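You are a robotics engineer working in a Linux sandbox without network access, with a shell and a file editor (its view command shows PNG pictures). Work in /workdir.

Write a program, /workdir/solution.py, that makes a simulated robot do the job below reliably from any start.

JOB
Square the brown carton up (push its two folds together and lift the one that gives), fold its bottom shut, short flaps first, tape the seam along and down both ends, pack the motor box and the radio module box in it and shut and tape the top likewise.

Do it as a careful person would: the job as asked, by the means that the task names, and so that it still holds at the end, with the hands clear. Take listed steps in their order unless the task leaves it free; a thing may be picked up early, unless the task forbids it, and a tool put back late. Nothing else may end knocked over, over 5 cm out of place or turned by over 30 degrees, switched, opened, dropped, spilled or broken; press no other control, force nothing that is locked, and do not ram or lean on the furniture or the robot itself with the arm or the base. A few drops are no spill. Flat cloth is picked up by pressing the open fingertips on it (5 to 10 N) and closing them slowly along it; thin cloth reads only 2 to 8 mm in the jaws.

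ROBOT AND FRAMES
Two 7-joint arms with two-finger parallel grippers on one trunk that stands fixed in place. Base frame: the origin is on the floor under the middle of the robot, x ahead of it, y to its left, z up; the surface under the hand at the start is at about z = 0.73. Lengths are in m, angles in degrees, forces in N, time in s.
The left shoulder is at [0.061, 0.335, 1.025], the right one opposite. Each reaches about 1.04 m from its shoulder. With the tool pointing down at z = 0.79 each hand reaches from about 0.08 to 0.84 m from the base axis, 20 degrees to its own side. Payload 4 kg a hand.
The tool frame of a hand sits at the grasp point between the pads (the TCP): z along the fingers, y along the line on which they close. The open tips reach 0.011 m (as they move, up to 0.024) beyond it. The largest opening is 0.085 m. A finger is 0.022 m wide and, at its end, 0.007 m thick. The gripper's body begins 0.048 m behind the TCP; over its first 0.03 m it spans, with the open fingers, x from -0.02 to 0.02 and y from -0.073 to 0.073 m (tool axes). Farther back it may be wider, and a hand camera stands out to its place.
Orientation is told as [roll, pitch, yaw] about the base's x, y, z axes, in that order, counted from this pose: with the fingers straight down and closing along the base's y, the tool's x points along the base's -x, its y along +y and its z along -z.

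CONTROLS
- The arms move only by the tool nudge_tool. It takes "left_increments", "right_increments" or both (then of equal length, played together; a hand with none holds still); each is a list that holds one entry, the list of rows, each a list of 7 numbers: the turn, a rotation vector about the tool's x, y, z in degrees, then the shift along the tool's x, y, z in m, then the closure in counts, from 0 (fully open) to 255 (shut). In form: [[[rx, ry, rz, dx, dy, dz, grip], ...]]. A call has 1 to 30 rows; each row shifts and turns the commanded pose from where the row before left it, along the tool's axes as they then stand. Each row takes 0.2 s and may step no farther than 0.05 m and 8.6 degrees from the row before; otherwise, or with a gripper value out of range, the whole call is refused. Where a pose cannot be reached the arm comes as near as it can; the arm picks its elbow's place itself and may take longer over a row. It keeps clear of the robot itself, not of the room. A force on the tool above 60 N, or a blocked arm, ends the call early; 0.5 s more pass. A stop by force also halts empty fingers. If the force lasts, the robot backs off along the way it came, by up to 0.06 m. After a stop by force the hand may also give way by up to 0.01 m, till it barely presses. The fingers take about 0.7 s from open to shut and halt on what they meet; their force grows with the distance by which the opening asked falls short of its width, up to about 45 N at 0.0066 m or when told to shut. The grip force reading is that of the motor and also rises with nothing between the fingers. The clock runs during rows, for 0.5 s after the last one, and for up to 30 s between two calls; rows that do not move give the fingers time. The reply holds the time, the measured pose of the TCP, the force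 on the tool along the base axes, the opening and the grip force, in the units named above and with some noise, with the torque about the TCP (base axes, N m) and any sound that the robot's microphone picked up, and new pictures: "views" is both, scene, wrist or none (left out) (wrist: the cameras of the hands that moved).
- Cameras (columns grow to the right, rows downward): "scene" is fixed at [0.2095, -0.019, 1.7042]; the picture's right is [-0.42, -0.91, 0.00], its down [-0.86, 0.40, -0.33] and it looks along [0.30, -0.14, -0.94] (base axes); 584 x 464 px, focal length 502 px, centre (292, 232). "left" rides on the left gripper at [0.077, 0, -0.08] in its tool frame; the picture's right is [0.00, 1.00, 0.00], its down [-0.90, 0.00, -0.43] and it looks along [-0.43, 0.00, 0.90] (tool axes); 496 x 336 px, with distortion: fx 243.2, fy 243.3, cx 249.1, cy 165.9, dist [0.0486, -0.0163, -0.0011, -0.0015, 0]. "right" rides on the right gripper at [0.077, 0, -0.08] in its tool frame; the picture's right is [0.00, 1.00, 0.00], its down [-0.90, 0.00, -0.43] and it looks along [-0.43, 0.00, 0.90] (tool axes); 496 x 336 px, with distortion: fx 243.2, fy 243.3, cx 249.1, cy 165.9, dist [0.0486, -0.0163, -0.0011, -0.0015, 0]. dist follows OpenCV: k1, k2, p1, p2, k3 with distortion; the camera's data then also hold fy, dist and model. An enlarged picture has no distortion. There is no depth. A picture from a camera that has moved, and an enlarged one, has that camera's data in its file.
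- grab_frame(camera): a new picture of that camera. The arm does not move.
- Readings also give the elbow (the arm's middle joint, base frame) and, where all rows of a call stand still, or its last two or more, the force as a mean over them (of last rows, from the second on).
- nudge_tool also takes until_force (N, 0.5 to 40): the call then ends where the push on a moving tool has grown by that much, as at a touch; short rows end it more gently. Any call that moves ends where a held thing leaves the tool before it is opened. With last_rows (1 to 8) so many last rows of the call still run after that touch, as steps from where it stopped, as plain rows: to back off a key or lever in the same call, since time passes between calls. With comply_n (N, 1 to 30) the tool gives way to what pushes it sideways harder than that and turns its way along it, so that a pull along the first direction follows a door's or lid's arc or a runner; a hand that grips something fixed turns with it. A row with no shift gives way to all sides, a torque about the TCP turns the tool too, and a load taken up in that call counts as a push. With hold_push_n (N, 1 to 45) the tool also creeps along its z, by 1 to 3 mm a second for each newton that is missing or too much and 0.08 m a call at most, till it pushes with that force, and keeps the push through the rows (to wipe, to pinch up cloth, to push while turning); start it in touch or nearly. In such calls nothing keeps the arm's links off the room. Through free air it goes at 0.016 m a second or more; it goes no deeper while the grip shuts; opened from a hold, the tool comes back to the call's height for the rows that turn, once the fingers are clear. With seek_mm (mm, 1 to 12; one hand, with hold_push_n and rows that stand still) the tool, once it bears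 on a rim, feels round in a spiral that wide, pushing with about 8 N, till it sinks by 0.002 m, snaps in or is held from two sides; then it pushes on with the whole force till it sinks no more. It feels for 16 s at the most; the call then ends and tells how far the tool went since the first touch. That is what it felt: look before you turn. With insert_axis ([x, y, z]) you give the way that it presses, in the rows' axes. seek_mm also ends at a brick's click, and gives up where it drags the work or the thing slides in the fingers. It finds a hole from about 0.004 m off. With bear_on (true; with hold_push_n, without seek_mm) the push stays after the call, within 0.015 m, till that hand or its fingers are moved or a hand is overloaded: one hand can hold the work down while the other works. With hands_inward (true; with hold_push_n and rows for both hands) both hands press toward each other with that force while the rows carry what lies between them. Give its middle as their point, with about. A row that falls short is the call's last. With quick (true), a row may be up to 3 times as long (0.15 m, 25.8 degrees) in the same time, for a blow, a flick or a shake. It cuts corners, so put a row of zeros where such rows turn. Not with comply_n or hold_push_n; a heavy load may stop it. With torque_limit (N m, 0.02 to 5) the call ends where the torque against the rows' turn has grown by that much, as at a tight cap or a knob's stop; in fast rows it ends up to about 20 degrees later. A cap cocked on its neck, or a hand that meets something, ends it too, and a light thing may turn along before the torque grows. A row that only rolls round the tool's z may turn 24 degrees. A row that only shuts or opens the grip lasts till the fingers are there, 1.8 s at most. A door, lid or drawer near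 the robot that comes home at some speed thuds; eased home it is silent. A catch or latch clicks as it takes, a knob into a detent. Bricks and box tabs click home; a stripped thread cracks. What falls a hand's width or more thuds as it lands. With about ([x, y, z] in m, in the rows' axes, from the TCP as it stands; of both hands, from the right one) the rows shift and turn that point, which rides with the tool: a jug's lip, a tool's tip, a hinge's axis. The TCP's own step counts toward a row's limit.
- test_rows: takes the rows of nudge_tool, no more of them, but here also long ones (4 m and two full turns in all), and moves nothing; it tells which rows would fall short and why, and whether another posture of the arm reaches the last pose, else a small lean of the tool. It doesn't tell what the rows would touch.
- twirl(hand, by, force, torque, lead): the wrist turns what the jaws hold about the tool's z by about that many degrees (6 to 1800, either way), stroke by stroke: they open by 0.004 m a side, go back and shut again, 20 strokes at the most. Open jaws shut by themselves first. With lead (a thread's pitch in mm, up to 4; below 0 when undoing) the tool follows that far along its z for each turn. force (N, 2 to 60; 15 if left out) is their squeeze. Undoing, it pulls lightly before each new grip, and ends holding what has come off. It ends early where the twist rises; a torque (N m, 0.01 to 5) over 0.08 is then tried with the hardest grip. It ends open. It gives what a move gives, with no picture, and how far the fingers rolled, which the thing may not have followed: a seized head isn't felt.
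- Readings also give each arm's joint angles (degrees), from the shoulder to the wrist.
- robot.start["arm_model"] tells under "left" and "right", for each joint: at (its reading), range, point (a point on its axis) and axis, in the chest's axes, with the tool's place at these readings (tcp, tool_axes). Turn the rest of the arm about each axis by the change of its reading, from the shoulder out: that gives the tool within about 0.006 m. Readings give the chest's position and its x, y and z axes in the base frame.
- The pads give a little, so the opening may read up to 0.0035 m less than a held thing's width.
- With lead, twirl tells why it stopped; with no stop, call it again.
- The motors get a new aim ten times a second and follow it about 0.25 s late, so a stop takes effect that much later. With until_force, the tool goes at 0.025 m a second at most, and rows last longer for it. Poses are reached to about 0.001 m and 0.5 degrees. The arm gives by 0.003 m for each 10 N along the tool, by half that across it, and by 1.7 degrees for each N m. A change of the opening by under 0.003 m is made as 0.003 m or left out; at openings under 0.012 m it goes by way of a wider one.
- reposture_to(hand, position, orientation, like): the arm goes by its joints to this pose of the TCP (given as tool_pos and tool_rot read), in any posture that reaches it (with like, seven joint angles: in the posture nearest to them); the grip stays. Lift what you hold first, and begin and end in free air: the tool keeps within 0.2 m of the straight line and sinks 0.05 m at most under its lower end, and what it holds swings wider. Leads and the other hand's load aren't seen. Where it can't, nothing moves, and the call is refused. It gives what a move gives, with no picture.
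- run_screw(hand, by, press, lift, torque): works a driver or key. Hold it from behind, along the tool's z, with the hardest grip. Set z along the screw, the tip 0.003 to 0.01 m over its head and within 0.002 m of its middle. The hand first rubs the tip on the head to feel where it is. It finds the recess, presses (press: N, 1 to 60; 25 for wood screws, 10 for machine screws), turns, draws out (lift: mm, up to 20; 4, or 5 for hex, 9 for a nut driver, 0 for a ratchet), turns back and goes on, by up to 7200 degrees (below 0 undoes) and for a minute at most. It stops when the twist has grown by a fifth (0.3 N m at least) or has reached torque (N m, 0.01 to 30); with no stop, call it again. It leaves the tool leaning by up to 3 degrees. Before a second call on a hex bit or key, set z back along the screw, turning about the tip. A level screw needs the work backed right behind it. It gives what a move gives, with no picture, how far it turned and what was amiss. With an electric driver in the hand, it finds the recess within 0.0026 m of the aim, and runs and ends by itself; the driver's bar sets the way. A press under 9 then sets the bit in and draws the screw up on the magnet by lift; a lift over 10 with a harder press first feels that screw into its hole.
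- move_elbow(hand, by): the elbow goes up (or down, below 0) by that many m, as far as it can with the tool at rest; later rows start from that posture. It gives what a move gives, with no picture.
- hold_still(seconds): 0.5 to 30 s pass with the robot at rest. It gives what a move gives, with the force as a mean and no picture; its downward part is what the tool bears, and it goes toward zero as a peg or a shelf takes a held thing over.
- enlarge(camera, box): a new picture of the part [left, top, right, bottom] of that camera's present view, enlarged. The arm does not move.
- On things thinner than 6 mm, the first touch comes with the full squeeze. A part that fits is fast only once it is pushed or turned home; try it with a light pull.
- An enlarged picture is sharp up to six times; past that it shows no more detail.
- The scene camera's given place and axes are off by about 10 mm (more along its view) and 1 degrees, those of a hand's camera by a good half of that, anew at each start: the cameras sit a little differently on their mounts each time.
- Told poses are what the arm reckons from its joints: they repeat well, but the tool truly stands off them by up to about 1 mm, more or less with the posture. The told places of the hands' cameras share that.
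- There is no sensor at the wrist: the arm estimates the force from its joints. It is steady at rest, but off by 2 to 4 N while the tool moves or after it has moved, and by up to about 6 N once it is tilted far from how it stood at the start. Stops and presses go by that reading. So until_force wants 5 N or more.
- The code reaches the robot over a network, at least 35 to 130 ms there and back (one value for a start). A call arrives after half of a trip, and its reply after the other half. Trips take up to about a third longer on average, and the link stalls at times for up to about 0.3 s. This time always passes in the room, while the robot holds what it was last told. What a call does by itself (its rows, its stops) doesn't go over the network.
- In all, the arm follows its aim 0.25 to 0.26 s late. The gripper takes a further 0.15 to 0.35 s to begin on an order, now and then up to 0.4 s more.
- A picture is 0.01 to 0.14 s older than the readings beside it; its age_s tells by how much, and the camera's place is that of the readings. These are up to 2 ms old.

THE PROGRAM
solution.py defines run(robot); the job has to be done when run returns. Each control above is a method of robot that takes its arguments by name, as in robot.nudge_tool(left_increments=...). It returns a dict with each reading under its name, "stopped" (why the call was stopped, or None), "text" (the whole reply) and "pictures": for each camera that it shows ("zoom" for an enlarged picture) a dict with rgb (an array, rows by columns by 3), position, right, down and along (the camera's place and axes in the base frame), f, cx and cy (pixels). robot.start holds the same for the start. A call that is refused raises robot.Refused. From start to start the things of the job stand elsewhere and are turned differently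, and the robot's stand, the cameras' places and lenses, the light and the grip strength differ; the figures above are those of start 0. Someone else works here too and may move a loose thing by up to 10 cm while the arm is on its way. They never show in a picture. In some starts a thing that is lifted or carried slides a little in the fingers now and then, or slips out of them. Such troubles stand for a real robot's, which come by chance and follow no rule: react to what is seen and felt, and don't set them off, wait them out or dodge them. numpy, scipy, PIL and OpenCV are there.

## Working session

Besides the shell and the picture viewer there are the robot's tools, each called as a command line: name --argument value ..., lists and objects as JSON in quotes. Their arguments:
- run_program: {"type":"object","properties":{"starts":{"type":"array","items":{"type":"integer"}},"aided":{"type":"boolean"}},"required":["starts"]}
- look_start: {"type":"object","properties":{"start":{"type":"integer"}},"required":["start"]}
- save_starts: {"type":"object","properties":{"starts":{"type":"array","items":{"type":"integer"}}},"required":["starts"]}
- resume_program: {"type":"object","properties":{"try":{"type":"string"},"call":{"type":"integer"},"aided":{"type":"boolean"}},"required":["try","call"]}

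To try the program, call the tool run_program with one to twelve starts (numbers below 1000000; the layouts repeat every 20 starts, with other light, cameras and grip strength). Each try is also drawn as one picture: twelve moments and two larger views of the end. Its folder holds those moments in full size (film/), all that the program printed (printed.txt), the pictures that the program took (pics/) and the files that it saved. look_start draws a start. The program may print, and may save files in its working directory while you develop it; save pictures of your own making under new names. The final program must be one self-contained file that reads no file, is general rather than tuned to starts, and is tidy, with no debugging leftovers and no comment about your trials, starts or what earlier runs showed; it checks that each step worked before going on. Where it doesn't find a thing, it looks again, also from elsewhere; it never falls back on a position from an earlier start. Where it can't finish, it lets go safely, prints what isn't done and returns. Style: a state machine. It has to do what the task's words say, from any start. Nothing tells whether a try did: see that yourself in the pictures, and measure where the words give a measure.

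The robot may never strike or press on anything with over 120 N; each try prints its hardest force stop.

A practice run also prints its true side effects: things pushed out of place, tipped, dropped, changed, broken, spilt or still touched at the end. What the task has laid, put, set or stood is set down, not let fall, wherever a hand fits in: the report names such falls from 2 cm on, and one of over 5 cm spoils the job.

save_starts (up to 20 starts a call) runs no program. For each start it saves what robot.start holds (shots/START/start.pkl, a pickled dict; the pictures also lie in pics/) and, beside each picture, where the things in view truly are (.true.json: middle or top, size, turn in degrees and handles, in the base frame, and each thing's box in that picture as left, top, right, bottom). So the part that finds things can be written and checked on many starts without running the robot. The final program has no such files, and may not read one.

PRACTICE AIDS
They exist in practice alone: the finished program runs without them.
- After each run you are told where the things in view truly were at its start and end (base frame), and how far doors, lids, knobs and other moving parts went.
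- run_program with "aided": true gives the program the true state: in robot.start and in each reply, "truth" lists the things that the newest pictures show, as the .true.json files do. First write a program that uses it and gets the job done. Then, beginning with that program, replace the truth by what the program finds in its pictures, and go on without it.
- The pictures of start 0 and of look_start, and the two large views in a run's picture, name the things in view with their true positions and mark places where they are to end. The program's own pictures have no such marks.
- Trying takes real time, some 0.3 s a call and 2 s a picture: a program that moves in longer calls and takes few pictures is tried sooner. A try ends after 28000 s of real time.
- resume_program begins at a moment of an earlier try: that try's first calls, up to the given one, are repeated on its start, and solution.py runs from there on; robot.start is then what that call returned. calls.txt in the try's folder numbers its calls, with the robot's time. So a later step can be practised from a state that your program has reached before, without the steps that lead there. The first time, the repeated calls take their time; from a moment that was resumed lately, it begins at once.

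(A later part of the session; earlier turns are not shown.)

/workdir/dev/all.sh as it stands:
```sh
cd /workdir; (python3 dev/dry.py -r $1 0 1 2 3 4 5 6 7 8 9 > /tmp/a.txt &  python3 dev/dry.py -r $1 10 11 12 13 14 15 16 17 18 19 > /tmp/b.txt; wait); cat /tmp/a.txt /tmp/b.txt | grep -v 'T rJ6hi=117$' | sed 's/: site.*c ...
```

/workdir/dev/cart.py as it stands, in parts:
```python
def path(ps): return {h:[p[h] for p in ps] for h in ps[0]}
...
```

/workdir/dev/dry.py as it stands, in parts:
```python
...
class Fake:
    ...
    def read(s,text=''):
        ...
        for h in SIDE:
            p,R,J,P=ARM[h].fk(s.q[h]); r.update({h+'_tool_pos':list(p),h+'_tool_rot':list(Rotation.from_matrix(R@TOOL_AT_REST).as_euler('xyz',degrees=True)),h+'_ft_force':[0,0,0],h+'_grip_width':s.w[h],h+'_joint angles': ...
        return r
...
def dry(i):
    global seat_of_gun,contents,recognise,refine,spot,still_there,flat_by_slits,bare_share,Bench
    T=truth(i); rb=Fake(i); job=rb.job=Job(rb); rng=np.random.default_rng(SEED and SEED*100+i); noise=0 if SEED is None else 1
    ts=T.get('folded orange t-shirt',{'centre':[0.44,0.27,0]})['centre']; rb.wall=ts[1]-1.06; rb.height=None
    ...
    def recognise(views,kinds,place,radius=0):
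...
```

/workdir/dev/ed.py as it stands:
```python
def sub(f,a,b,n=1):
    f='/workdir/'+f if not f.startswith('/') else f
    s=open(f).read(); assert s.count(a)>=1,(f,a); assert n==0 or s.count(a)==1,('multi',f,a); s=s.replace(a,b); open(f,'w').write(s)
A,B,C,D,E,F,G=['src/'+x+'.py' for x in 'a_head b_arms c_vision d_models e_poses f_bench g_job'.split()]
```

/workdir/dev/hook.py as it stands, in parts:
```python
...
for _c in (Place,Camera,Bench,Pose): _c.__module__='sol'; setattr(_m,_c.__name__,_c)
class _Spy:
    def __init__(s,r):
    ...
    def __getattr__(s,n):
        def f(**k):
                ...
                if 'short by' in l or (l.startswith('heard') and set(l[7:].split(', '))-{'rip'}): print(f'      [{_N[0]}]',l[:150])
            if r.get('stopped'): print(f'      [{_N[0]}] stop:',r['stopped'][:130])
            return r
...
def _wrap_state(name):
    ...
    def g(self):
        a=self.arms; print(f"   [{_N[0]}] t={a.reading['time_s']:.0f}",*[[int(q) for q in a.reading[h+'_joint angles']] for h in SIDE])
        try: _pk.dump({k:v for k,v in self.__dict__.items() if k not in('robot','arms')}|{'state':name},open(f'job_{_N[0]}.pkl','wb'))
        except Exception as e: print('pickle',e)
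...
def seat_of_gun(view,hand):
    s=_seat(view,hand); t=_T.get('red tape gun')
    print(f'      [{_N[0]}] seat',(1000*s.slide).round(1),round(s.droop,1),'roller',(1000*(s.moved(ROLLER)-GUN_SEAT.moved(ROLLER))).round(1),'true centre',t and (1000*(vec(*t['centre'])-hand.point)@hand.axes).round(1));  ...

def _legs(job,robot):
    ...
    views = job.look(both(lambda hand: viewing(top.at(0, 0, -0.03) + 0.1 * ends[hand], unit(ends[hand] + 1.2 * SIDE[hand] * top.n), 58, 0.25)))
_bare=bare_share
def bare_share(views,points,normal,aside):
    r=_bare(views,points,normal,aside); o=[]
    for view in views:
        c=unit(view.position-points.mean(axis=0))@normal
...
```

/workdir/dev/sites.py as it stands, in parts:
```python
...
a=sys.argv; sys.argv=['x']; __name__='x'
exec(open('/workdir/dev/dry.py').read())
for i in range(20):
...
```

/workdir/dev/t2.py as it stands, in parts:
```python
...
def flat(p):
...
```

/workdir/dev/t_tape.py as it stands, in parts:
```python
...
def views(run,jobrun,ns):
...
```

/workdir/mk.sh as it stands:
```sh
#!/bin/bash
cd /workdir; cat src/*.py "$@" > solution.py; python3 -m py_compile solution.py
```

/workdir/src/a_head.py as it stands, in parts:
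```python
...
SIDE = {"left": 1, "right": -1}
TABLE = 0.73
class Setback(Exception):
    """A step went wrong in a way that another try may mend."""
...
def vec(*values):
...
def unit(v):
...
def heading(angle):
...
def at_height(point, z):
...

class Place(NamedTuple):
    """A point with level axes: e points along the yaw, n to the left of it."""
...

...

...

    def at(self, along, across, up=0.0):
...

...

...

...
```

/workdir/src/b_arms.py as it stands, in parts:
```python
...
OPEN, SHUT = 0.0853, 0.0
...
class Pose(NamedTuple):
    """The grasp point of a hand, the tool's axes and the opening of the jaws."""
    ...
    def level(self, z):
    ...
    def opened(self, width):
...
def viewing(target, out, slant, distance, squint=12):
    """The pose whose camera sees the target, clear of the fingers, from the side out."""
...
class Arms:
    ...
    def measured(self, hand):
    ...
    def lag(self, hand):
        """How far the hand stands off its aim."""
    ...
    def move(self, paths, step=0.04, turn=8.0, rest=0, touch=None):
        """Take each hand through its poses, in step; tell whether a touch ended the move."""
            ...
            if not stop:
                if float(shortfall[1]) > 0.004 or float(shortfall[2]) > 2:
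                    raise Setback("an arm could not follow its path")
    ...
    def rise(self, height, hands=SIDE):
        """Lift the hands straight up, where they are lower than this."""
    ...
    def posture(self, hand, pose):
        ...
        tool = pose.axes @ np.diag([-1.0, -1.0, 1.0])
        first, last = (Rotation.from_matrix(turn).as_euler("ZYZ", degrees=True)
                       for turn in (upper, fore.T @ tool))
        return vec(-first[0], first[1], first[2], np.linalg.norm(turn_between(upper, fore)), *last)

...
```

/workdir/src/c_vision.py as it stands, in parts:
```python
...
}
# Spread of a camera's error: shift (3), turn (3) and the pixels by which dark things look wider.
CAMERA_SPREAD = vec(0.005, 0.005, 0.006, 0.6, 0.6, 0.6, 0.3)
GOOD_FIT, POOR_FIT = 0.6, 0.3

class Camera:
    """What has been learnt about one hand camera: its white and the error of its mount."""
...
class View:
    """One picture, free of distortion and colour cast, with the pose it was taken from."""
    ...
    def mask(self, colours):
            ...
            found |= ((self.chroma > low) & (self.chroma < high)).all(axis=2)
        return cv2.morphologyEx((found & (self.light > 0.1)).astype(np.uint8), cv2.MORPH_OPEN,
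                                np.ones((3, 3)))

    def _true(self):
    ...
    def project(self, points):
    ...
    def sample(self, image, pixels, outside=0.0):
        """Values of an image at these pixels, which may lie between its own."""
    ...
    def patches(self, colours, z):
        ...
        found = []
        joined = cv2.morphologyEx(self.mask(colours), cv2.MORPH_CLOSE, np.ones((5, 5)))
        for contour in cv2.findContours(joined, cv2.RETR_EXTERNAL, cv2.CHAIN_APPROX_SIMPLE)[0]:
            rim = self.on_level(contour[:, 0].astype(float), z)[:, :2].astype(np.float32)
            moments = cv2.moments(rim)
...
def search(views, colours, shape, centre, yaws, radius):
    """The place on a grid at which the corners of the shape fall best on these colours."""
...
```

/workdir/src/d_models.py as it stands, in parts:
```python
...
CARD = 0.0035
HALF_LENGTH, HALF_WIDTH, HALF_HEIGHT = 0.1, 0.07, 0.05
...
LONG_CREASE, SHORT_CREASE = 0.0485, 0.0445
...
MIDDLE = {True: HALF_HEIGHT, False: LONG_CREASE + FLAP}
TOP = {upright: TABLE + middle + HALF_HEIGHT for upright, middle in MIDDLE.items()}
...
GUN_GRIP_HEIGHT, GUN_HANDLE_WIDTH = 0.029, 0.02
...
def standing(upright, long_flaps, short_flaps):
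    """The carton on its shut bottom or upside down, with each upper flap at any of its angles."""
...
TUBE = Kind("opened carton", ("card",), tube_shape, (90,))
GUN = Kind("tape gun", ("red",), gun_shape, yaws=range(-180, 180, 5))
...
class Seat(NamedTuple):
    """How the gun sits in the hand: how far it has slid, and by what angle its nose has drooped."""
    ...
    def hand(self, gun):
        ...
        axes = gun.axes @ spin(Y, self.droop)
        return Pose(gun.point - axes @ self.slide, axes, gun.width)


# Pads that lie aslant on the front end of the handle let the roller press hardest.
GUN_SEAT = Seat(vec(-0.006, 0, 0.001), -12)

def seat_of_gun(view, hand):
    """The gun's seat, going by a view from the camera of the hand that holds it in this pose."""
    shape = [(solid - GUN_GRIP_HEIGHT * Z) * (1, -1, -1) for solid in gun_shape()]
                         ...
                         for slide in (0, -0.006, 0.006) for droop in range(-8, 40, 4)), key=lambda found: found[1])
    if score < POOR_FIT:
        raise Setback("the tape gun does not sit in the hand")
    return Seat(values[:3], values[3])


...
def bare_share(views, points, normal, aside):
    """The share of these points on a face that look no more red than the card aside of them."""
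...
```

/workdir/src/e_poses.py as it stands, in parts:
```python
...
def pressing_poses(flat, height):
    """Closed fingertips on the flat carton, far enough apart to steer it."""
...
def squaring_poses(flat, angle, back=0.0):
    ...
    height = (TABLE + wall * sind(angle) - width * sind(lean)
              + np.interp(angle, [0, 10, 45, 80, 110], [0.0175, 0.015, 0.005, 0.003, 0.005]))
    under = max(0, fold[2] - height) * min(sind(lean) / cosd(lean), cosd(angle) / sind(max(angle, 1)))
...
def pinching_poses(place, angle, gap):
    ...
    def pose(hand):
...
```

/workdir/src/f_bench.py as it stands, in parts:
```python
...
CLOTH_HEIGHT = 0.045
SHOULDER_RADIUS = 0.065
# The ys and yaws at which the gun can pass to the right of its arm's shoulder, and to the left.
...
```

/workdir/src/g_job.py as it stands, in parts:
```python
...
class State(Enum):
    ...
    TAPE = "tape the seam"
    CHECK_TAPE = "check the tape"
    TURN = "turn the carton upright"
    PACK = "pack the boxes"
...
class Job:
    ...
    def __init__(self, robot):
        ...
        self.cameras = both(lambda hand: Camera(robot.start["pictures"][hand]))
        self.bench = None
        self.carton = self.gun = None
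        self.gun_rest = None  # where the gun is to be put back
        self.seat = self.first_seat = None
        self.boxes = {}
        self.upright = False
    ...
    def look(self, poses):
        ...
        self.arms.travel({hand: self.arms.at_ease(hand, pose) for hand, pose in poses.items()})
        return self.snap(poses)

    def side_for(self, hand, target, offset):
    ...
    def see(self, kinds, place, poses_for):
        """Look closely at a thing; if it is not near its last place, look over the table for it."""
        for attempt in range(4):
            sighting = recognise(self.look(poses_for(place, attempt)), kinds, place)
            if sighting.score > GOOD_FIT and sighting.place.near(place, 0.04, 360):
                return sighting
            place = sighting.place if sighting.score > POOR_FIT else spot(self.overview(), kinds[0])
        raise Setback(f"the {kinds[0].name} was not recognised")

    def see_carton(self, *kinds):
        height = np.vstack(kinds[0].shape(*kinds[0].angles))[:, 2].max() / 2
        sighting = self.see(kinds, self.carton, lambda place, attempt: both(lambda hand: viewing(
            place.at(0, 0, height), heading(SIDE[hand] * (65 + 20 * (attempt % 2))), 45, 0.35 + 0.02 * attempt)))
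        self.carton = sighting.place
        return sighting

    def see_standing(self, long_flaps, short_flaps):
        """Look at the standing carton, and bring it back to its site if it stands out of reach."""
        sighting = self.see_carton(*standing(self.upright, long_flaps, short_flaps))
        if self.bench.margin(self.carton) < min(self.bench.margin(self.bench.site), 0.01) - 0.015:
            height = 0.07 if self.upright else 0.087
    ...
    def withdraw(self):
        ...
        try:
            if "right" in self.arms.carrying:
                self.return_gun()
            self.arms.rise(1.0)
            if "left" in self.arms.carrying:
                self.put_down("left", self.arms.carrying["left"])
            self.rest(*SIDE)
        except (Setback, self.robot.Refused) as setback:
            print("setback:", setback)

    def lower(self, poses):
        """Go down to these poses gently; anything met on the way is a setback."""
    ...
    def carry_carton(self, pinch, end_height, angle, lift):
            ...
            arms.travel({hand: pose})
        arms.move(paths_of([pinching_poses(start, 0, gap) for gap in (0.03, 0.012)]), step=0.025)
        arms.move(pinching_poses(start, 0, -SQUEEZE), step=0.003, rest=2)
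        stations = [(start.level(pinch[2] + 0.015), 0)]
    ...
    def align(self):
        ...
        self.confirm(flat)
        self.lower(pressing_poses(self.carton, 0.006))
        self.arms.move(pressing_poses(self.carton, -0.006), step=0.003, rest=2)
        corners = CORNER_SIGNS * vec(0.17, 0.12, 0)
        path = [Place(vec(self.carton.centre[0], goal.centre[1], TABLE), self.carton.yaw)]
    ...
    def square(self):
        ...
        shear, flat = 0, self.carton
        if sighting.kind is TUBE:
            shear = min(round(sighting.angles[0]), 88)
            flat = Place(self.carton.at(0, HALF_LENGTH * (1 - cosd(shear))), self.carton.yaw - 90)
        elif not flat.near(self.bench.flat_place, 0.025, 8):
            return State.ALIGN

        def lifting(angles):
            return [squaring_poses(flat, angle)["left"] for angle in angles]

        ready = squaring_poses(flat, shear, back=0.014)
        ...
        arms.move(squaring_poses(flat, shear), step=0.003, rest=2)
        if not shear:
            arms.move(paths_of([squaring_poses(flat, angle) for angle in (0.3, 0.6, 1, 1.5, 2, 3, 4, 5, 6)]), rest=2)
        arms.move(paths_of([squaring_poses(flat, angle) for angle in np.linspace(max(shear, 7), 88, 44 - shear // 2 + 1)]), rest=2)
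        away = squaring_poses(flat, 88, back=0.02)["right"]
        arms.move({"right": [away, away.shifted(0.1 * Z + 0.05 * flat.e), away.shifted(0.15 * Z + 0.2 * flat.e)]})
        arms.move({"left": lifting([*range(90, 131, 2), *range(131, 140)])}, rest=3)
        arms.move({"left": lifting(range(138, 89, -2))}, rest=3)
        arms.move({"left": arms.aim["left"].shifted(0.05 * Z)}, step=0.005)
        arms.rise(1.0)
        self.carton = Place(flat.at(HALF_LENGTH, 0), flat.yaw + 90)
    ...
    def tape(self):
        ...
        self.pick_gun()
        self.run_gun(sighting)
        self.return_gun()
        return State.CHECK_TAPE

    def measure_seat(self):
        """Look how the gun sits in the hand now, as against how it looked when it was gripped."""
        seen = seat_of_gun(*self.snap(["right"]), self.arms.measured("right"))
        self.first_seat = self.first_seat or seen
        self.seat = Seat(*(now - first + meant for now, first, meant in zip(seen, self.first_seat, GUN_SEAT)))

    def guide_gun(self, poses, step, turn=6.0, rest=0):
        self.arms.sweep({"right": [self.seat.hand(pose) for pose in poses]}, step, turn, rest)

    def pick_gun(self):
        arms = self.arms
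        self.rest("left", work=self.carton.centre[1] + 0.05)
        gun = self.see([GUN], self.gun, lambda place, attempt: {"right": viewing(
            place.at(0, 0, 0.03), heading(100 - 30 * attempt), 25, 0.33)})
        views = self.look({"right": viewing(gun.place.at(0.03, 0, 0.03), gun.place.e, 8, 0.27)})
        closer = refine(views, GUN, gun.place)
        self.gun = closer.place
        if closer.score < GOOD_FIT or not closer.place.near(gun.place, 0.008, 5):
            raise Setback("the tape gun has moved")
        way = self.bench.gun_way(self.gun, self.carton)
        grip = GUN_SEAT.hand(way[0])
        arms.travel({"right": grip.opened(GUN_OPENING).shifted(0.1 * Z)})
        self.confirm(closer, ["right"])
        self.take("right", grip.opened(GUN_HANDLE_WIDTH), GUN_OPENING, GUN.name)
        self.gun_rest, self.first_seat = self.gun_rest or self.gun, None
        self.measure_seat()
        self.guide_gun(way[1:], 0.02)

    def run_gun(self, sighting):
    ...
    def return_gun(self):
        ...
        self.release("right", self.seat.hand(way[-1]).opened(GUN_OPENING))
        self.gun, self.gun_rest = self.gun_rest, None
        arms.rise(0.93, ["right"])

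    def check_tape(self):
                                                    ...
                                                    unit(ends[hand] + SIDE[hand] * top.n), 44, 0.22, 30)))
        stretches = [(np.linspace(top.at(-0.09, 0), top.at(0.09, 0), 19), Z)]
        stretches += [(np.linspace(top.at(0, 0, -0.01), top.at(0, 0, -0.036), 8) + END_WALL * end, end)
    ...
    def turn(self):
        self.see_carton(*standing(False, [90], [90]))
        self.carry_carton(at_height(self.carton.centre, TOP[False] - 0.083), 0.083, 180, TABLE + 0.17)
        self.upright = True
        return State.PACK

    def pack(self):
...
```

View /workdir/view/m.png

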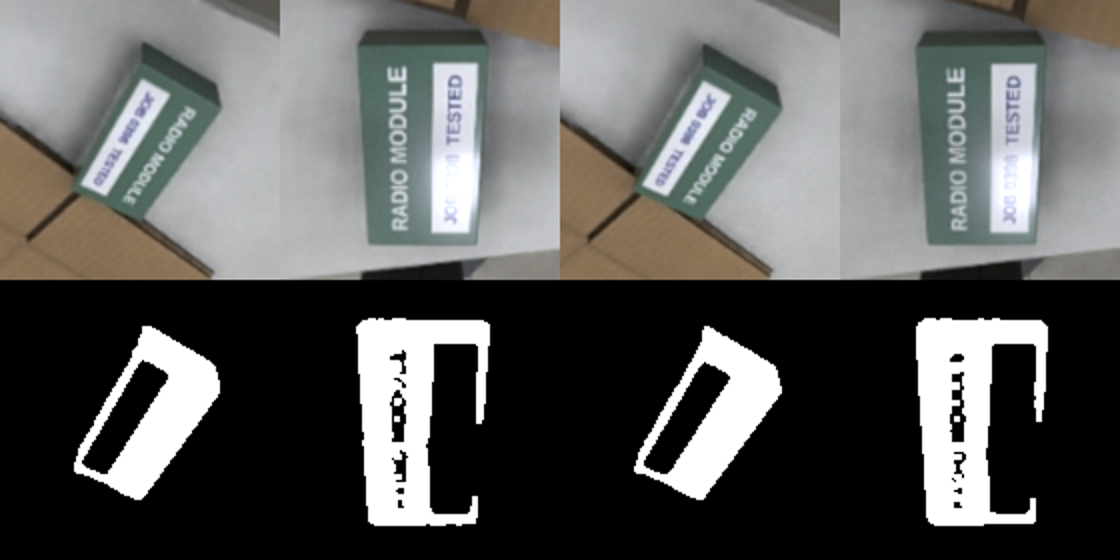

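```bash
cd /workdir; python3 - <<'E'
exec(open('/workdir/dev/ed.py').read())
sub(C,'''        return cv2.morphologyEx((found & (self.light > 0.1)).astype(np.uint8), cv2.MORPH_OPEN,
                                np.ones((3, 3)))
''','''        found = cv2.morphologyEx((found & (self.light > 0.1)).astype(np.uint8), cv2.MORPH_OPEN, np.ones((3, 3)))
        if colours[0] in LABELLED:
            for contour in contours_of(found):
                cv2.fillConvexPoly(found, cv2.convexHull(contour), 1)
        return found
''')
sub(C,'''        joined = cv2.morphologyEx(self.mask(colours), cv2.MORPH_CLOSE, np.ones((5, 5)))
        for contour in cv2.findContours(joined, cv2.RETR_EXTERNAL, cv2.CHAIN_APPROX_SIMPLE)[0]:
''','''        for contour in contours_of(self.mask(colours)):
''')
sub(C,'''# Spread of''','''LABELLED = ("green", "blue")  # labels and glare leave gaps in patches of these colours
# Spread of''')
sub(C,'''class Camera:''','''def contours_of(mask):
    joined = cv2.morphologyEx(mask, cv2.MORPH_CLOSE, np.ones((5, 5)))
    return cv2.findContours(joined, cv2.RETR_EXTERNAL, cv2.CHAIN_APPROX_SIMPLE)[0]


class Camera:''')
sub(E,"[0.0175, 0.015, 0.005, 0.003, 0.005]","[0.0143, 0.0135, 0.005, 0.003, 0.005]")
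sub(F,"SHOULDER_RADIUS = 0.065","SHOULDER_RADIUS = 0.068")
sub(B,"float(shortfall[1]) > 0.004 or float(shortfall[2]) > 2","float(shortfall[1]) > 0.012 or float(shortfall[2]) > 5")
sub(G,'''        if not shear:
            arms.move(paths_of([squaring_poses(flat, angle) for angle in (0.3, 0.6, 1, 1.5, 2, 3, 4, 5, 6)]), rest=2)
        arms.move(paths_of([squaring_poses(flat, angle) for angle in np.linspace(max(shear, 7), 88, 44 - shear // 2 + 1)]), rest=2)
''','''        if not shear:
            opening = (0.3, 0.6, 1, 1.5, 2, 3, 4, 5, 6, 6, 6, *range(7, 46, 2))
            arms.move(squeezing(opening), rest=2)
            if (arms.lag("right") - arms.lag("left")) @ flat.e > 0.022:
                arms.move(squeezing(opening[:9:-1] + (0,)))
                arms.move(ready, step=0.005)
                raise Setback("the carton did not give")
        arms.move(squeezing([*range(shear or 46, 88, 2), 88]), rest=2)
''')
sub(G,'''        def lifting(angles):
            return [squaring_poses(flat, angle)["left"] for angle in angles]
''','''        def squeezing(angles):
            return paths_of([squaring_poses(flat, angle) for angle in angles])
''')
sub(G,'''lifting([*range(90, 131, 2), *range(131, 140)])''','''squeezing([*range(90, 131, 2), *range(131, 140)])["left"]''')
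sub(G,'''lifting(range(138, 89, -2))''','''squeezing(range(138, 89, -2))["left"]''')
E
./mk.sh; python3 dev/t_box.py; python3 dev/t_legs.py 075_start0 >/dev/null 2>&1; cat > dev/t_bare.py <<'E'
exec(open('/workdir/dev/t_legs.py').read().split("rows=[]")[0])
for run in args:
    L=open(f'/workdir/runs/{run}/log.txt').read().split('\n'); V=pickle.load(open(f'/workdir/runs/{run}/views.pkl','rb'))
    d=pickle.load(open(sorted((f for f in glob.glob(f'/workdir/runs/{run}/job_*.pkl') if os.path.getsize(f)>3000),key=len)[0],'rb'))
    for i,l in enumerate(L):
        if l.strip().startswith('bare') and not L[i-1].strip().startswith('bare'):
            m=[re.search(r'\[(\d+)\] saw (\w+) carton \[\s*(\S+)\s+(\S+)\s*\] (\S+)',x) for x in L[:i]]; m=[x for x in m if x][-1]
            N=int(m[1]); up=m[2]=='upright'; top=Place(vec(float(m[3]),float(m[4]),TOP[up]),float(m[5])); vs=[View(p,d['cameras'][c]) for n,c,p in V if n>N][:2]
            st=[(np.linspace(top.at(-0.09,0),top.at(0.09,0),19),Z)]+[(np.linspace(top.at(0,0,-a),top.at(0,0,-b),8)+END_WALL*e,e) for a,b in((0.01,0.036),(0.07,0.095)) for e in (top.e,-top.e)]
            print(run,N,up,[round(float(bare_share(vs,p,n,0.048*top.n)),2) for p,n in st])
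E
python3 dev/t_bare.py 075_start0 075_start7 075_start10 075_start15 075_start18 2>&1 | tail -20
```

```text
65 Place(centre=array([ 0.42, -0.07,  0.73]), yaw=np.float64(-7.832280886758458)) 0.75
70 Place(centre=array([ 0.42, -0.07,  0.73]), yaw=np.float64(-8.00950512553625)) 0.8695652173913043
78 Place(centre=array([ 0.42, -0.07,  0.73]), yaw=np.float64(-7.914321421587696)) 0.7419354838709677
83 Place(centre=array([ 0.42, -0.07,  0.73]), yaw=np.float64(-8.047094000978804)) 0.8285714285714286
075_start0 303 False [0.0, 0.0, 0.0, 1.0, 1.0]
075_start0 409 False [0.0, 0.0, 0.0, 1.0, 1.0]
075_start0 511 False [0.0, 0.0, 0.0, 1.0, 1.0]
075_start0 757 True [0.0, 0.0, 0.0, 0.0, 0.0]
075_start7 306 False [0.0, 0.0, 0.0, 1.0, 0.0]
075_start7 556 True [0.0, 0.0, 0.0, 0.0, 0.0]
075_start7 657 True [0.0, 0.0, 0.0, 0.0, 0.0]
075_start7 774 True [0.0, 0.0, 0.0, 0.0, 0.0]
075_start10 274 False [0.0, 0.0, 0.0, 1.0, 1.0]
075_start10 373 False [0.05, 0.0, 0.0, 1.0, 1.0]
075_start10 474 False [0.0, 0.0, 0.0, 1.0, 1.0]
075_start10 719 True [0.0, 0.0, 0.0, 0.0, 0.0]
075_start15 322 False [0.0, 0.0, 0.0, 1.0, 1.0]
075_start15 576 True [0.0, 0.0, 0.0, 0.0, 0.0]
075_start18 284 False [0.0, 0.0, 0.0, 1.0, 0.0]
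075_start18 523 True [0.0, 0.0, 0.0, 0.0, 0.0]
```

```bash
cd /workdir; cat > dev/t_up.py <<'E'
exec(open('/workdir/dev/t_legs.py').read().split("rows=[]")[0])
for run in args:
    L=open(f'/workdir/runs/{run}/log.txt').read().split('\n'); V=pickle.load(open(f'/workdir/runs/{run}/views.pkl','rb'))
    d=pickle.load(open(sorted((f for f in glob.glob(f'/workdir/runs/{run}/job_*.pkl') if os.path.getsize(f)>3000),key=len)[0],'rb'))
    i=L.index('turn the carton upright')
    m=[re.search(r'\[(\d+)\] saw (\w+) carton \[\s*(\S+)\s+(\S+)\s*\] (\S+)',x) for x in L[i:]]; m=[x for x in m if x][:2]; o=[]
    for x in m:
        N=int(x[1]); top=Place(vec(float(x[3]),float(x[4]),TOP[False]),float(x[5])); vs=[View(p,d['cameras'][c]) for n,c,p in V if n<=N][-2:]
        pts=np.linspace(top.at(-0.09,0),top.at(0.09,0),19)
        o.append((x[2],round(float(bare_share(vs,pts,Z,0.048*top.n)),2),[np.mean(v.sample(v.mask(('tape','roll','orange')),v.project(pts[None]))).round(2) for v in vs],[np.median(v.sample(v.light,v.project(pts[None]))).round(2) for v in vs]))
    print(run,*o)
E
python3 dev/t_up.py 075_start0 075_start7 075_start10 075_start15 075_start18 2>&1 | sed 's/np.float[0-9]*//g' | tail
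```

```text
075_start0 ('upturned', 0.0, [(1.0), (1.0)], [(0.59), (0.65)]) ('upright', 0.63, [(0.0), (0.0)], [(0.34), (0.28)])
075_start7 ('upturned', 0.0, [(1.0), (1.0)], [(0.58), (0.6)]) ('upright', 0.63, [(0.0), (0.0)], [(0.34), (0.33)])
075_start10 ('upturned', 0.0, [(1.0), (1.0)], [(0.71), (0.66)]) ('upright', 0.42, [(0.0), (0.0)], [(0.33), (0.34)])
075_start15 ('upturned', 0.0, [(1.0), (1.0)], [(0.67), (0.62)]) ('upright', 0.53, [(0.0), (0.0)], [(0.42), (0.3)])
075_start18 ('upturned', 0.0, [(1.0), (1.0)], [(0.59), (0.66)]) ('upright', 0.74, [(0.0), (0.0)], [(0.34), (0.3)])
```

```bash
cd /workdir; python3 - <<'E'
exec(open('/workdir/dev/ed.py').read())
sub(A,'''class Place(NamedTuple):''','''def zyz_angles(turn):
    return np.degrees([math.atan2(turn[1, 2], turn[0, 2]), math.acos(np.clip(turn[2, 2], -1, 1)),
                       math.atan2(turn[2, 1], -turn[2, 0])])


class Place(NamedTuple):''')
sub(B,'''        first, last = (Rotation.from_matrix(turn).as_euler("ZYZ", degrees=True)
                       for turn in (upper, fore.T @ tool))
''','''        first, last = zyz_angles(upper), zyz_angles(fore.T @ tool)
''')
sub(D,'''        return Pose(gun.point - axes @ self.slide, axes, gun.width)
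''','''        return Pose(gun.point - axes @ self.slide, axes, gun.width)

    def near(self, other):
        return np.linalg.norm(self.slide - other.slide) < 0.012 and abs(self.droop - other.droop) < 8
''')
sub(D,'''"""The gun's seat, going by a view from the camera of the hand that holds it in this pose."""''','''"""The gun's seat, if it shows in a view from the camera of the hand that holds it in this pose."""''')
sub(D,'''    if score < POOR_FIT:
        raise Setback("the tape gun does not sit in the hand")
    return Seat(values[:3], values[3])
''','''    return Seat(values[:3], values[3]) if score > POOR_FIT else None
''')
sub(D,'''def bare_share(''','''def seam_of(top):
    return np.linspace(top.at(-0.09, 0), top.at(0.09, 0), 19)


def shows_tape(views, points):
    return np.mean([view.sample(view.mask(("tape", "roll", "orange")), view.project(points)) for view in views]) > 0.4


def bare_share(''')
sub(G,'''    CHECK_TAPE =''','''    PUT_GUN_BACK = "put the tape gun back"
    CHECK_TAPE =''')
sub(G,'''        self.bench = None
''','''        self.views = []
        self.bench = None
''')
sub(G,'''        return self.snap(poses)
''','''        self.views = self.snap(poses)
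        return self.views
''')
sub(G,'''        try:
            if "right" in self.arms.carrying:
                self.return_gun()
            self.arms.rise(1.0)
            if "left" in self.arms.carrying:
                self.put_down("left", self.arms.carrying["left"])
            self.rest(*SIDE)
        except (Setback, self.robot.Refused) as setback:
            print("setback:", setback)
''','''        for attempt in range(4):
            try:
                if attempt > 1:
                    self.let_go()
                if "right" in self.arms.carrying:
                    self.return_gun()
                self.arms.rise(1.0)
                if "left" in self.arms.carrying:
                    self.put_down("left", self.arms.carrying["left"])
                return self.rest(*SIDE)
            except (Setback, self.robot.Refused) as setback:
                print("setback:", setback)

    def let_go(self):
        """Set down what the hands hold, right where they are."""
        for hand in list(self.arms.carrying):
            self.release(hand, self.arms.aim[hand].level(TABLE + 0.015).opened(OPEN))
''')
sub(G,'''        arms.move(paths_of([pinching_poses(start, 0, gap) for gap in (0.03, 0.012)]), step=0.025)
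''','''        self.lower(paths_of([pinching_poses(start, 0, gap) for gap in (0.03, 0.012)]))
''')
sub(G,'''        self.lower(pressing_poses(self.carton, 0.006))
''','''        self.lower(pressing_poses(self.carton, 0.006))
        self.confirm(flat)
''')
sub(G,'''        if sighting.kind is TUBE:
            offset = LONG_CREASE - 0.015
            self.carry_carton(self.carton.at(-offset, 0, HALF_LENGTH + CARD), MIDDLE[False] + offset, 90, TABLE + 0.2)
        return State.FOLD_SHORT
''','''        if sighting.kind is not TUBE:
            return State.FOLD_SHORT
        offset = LONG_CREASE - 0.015
        self.carry_carton(self.carton.at(-offset, 0, HALF_LENGTH + CARD), MIDDLE[False] + offset, 90, TABLE + 0.2)
        return State.STAND
''')
sub(G,'''        self.run_gun(sighting)
        self.return_gun()
        return State.CHECK_TAPE

    def measure_seat(self):
        """Look how the gun sits in the hand now, as against how it looked when it was gripped."""
        seen = seat_of_gun(*self.snap(["right"]), self.arms.measured("right"))
        self.first_seat = self.first_seat or seen
        self.seat = Seat(*(now - first + meant for now, first, meant in zip(seen, self.first_seat, GUN_SEAT)))
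''','''        self.run_gun(sighting)
        return State.PUT_GUN_BACK

    def put_gun_back(self):
        if "right" in self.arms.carrying:
            self.return_gun()
        if self.see_gun().place.near(self.gun_rest, 0.03, 15):
            self.gun_strayed = False
            return State.CHECK_TAPE
        self.pick_gun()
        return State.PUT_GUN_BACK

    def see_gun(self):
        sighting = self.see([GUN], self.gun, lambda place, attempt: {"right": viewing(
            place.at(0, 0, 0.03), heading(100 - 30 * attempt), 25, 0.33)})
        self.gun = sighting.place
        return sighting

    def measure_seat(self):
        """Look how the gun has moved in the hand since it was gripped; tell whether it still sits well."""
        hand = self.arms.measured("right")
        if hand.width < GUN_HANDLE_WIDTH / 2:
            del self.arms.carrying["right"]
            raise Setback("the tape gun has slipped out of the fingers")
        seen = seat_of_gun(*self.snap(["right"]), hand)
        if seen is None:
            return False
        self.first_seat = self.first_seat or seen
        self.seat = Seat(*(now - first + meant for now, first, meant in zip(seen, self.first_seat, GUN_SEAT)))
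        return self.first_seat.near(GUN_SEAT) and self.seat.near(GUN_SEAT)
''')
sub(G,'''        gun = self.see([GUN], self.gun, lambda place, attempt: {"right": viewing(
            place.at(0, 0, 0.03), heading(100 - 30 * attempt), 25, 0.33)})
        views''','''        gun = self.see_gun()
        views''')
sub(G,'''        self.gun_rest, self.first_seat = self.gun_rest or self.gun, None
        self.measure_seat()
        self.guide_gun''','''        self.seat, self.first_seat = GUN_SEAT, None
        if not self.gun_strayed:
            self.gun_rest = self.gun
        if not self.measure_seat():
            raise Setback("the tape gun sits badly in the fingers")
        self.gun_strayed = True
        self.guide_gun''')
sub(G,'''        self.gun_rest = None  # where the gun is to be put back
''','''        self.gun_rest = None  # where the gun is to be put back
        self.gun_strayed = False  # whether it has been taken from there, and not been seen back yet
''')
sub(G,'''        self.measure_seat()
        if abs(self.seat.droop - GUN_SEAT.droop) > 8 or np.linalg.norm(self.seat.slide - GUN_SEAT.slide) > 0.012:
''','''        if not self.measure_seat():
''')
sub(G,'''        self.gun, self.gun_rest = self.gun_rest, None
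''','''        self.gun = self.gun_rest
''')
sub(G,"[(np.linspace(top.at(-0.09, 0), top.at(0.09, 0), 19), Z)]","[(seam_of(top), Z)]")
sub(G,'''        self.see_carton(*standing(False, [90], [90]))
        self.carry_carton(at_height(self.carton.centre, TOP[False] - 0.083), 0.083, 180, TABLE + 0.17)
        self.upright = True
        return State.PACK
''','''        self.see_carton(*standing(False, [90], [90]), *standing(True, [0], [0]))
        if not shows_tape(self.views, seam_of(self.carton.level(TOP[False]))):
            self.upright = True
            return State.PACK
        self.carry_carton(at_height(self.carton.centre, TOP[False] - 0.083), 0.083, 180, TABLE + 0.17)
        return State.TURN
''')
s=open('/workdir/dev/hook.py').read()
s=s.replace("""t=_T.get('red tape gun')
    print(f'      [{_N[0]}] seat',""","""t=_T.get('red tape gun')
    if s is None: print('      seat not found'); return s
    print(f'      [{_N[0]}] seat',""")
s=s[:s.index("_bare=bare_share")]+'''_bare=bare_share
def bare_share(views,points,normal,aside):
    r=_bare(views,points,normal,aside); print('      bare',round(r,2),'cos',[round(float(unit(v.position-points.mean(axis=0))@normal),2) for v in views]); return r
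'''
s=s.replace("if k not in('robot','arms')}","if k not in('robot','arms','views')}")
s=s.replace("if r.get('stopped'): print","if r.get('stopped') and not ('held thing left' in r['stopped'] and not _CARRY()): print")
s=s.replace("class _Spy:","_JOB=[None]\ndef _CARRY(): return _JOB[0] and 'left' in _JOB[0].arms.carrying or _JOB[0] and _JOB[0].arms.measured('right').width<0.01 and _JOB[0].arms.carrying\nclass _Spy:")
s=s.replace("        a=self.arms; print(f\"   [{_N[0]}] t=","        _JOB[0]=self; a=self.arms; print(f\"   [{_N[0]}] t=")
open('/workdir/dev/hook.py','w').write(s)
E
sed -n 120,175p dev/dry.py
```

```text
    B=globals().setdefault('_Bench',Bench)
    class Bench(B):
        _find_edge=staticmethod(lambda v: ts[0]-0.2); _find_leaflet=staticmethod(lambda v:(lf,0.22))
        _find_cloth=staticmethod(lambda v,c: np.array([[ts[0]-0.115,ts[1]-0.125],[ts[0]+0.105,ts[1]+0.38]]))
    rb.bench=Bench([],job.arms.shoulder,P[FLAT.name],Place(P[GUN.name].at(0.035,0.017),0))
    seat_of_gun=lambda v,h: GUN_SEAT
    job.snap=lambda hands=SIDE: [None for h in hands]
    def recognise(views,kinds,place,radius=0):
        k=kinds[0]
        if k.name in P: place=P.pop(k.name) if k is not FLAT and job.bench else P[k.name] if not job.bench else place
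        if 'carton' in k.name:
            rb.height=None if k is FLAT else (0.12,0.0735,0.207) if k is TUBE else (0.1035,0.0735,TOP[job.upright]-TABLE+0.071*cosd(min(k.angles)))
            if k is not FLAT: place=Place(place.centre+noise*vec(*rng.normal(0,0.004,2),0),place.yaw+noise*rng.normal(0,1))
        return Sighting(k,place,vec(*k.angles),1)
    refine=lambda views,kind,place,calibrate=False: Sighting(kind,place,vec(*kind.angles),1)
    spot=lambda views,kind: Place(P[kind.name].at(0.035,0.017),P[kind.name].yaw) if kind is GUN else P[kind.name]; still_there=lambda *a: True; flat_by_slits=lambda v,p: p; bare_share=lambda *a: 0.0
    contents=lambda views,c: {n:c.local(p.centre)[0] for n,p in job.boxes.items() if np.linalg.norm(c.local(p.centre)[:2])<0.07}
    for name,val in globals().get('STUBS',{}).items(): setattr(job,name,val)
    cc=job.carry_carton
    def carry(*a,**k):
        h,rb.height=rb.height,None; cc(*a,**k)
    job.carry_carton=carry
    out=io.StringIO()
    with contextlib.redirect_stdout(out): job.run(State.SURVEY)
    b=rb.bench; lines=out.getvalue().split('\n')
    print(f'== {i}: site {b.site.centre[:2]} {b.site.yaw} m={b.margin(b.site):.3f} flat {b.flat_place.centre[:2]} t={rb.t:.0f} calls={rb.calls}',[l for l in lines if 'setback' in l or 'not done' in l][:3]+['repark']*(lines.count('pack the boxes')-3))
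    by={}
    for (w,what),v in rb.notes.items(): by.setdefault(w,[]).append(f'{what}={v}')
    for w,v in by.items(): print('    ',w,*v)
if __name__=='__main__':
    for i in [int(a) for k,a in enumerate(_argv) if a.isdigit() and _argv[k-1]!='-r']: dry(i)
```

```bash
cd /workdir; python3 - <<'E'
s=open('/workdir/dev/dry.py').read()
s=s.replace("flat_by_slits,bare_share,Bench\n","flat_by_slits,bare_share,Bench,shows_tape\n")
s=s.replace("        k=kinds[0]\n","        k=kinds[0]\n        if k is TUBE and carried: k=kinds[2]\n")
s=s.replace("    def recognise(views,kinds,place,radius=0):","    carried=[]; shows_tape=lambda *a: 180 not in carried\n    def recognise(views,kinds,place,radius=0):")
s=s.replace("h,rb.height=rb.height,None; cc(*a,**k)","h,rb.height=rb.height,None; cc(*a,**k); carried.append(a[2])")
s=s.replace("h+'_grip_width':s.w[h],","h+'_grip_width':max(s.w[h],0.022*(h=='right')),")
open('/workdir/dev/dry.py','w').write(s)
E
./mk.sh; bash dev/all.sh 4 | grep -v 'rJ6hi=117$' | grep -v '^== [0-9]*$' 
```

```text
     tape:400/pick_gun:455/guide_gun:433 rleaf/cloth=1
     tape:401/run_gun:487/swing:462/guide_gun:433 rJ4hi=145 rSHORT=3 relbow=0.92 rJ7=175
     tape:401/run_gun:488/roll:465/guide_gun:433 rJ4hi=145
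     tape:401/run_gun:489/roll:465/guide_gun:433 rJ4hi=144
     put_gun_back:406/return_gun:504/guide_gun:433 rleaf/cloth=1
     turn:531/carry_carton:190 lleaf/cloth=2
     turn:531/carry_carton:192 lleaf/cloth=2
     U.tape:400/pick_gun:455/guide_gun:433 rleaf/cloth=-2
     U.tape:401/run_gun:472/swing:462/guide_gun:433 rleaf/cloth=-8
     U.tape:401/run_gun:476/roll:465/guide_gun:433 rleaf/cloth=-5
     U.put_gun_back:406/return_gun:504/guide_gun:433 rleaf/cloth=-2
     U.tape:401/run_gun:468/swing:462/guide_gun:433 rJ6hi=117 rleaf/cloth=-1
     tape:400/pick_gun:455/guide_gun:433 rleaf/cloth=4
     put_gun_back:406/return_gun:504/guide_gun:433 rleaf/cloth=4
     U.tape:400/pick_gun:455/guide_gun:433 rleaf/cloth=2
     U.put_gun_back:406/return_gun:504/guide_gun:433 rleaf/cloth=2
```

```bash
cd /workdir; rm -rf bak/src_081; cp -r src bak/src_081; ./mk.sh dev/hook.py
```

```text
(no output)
```

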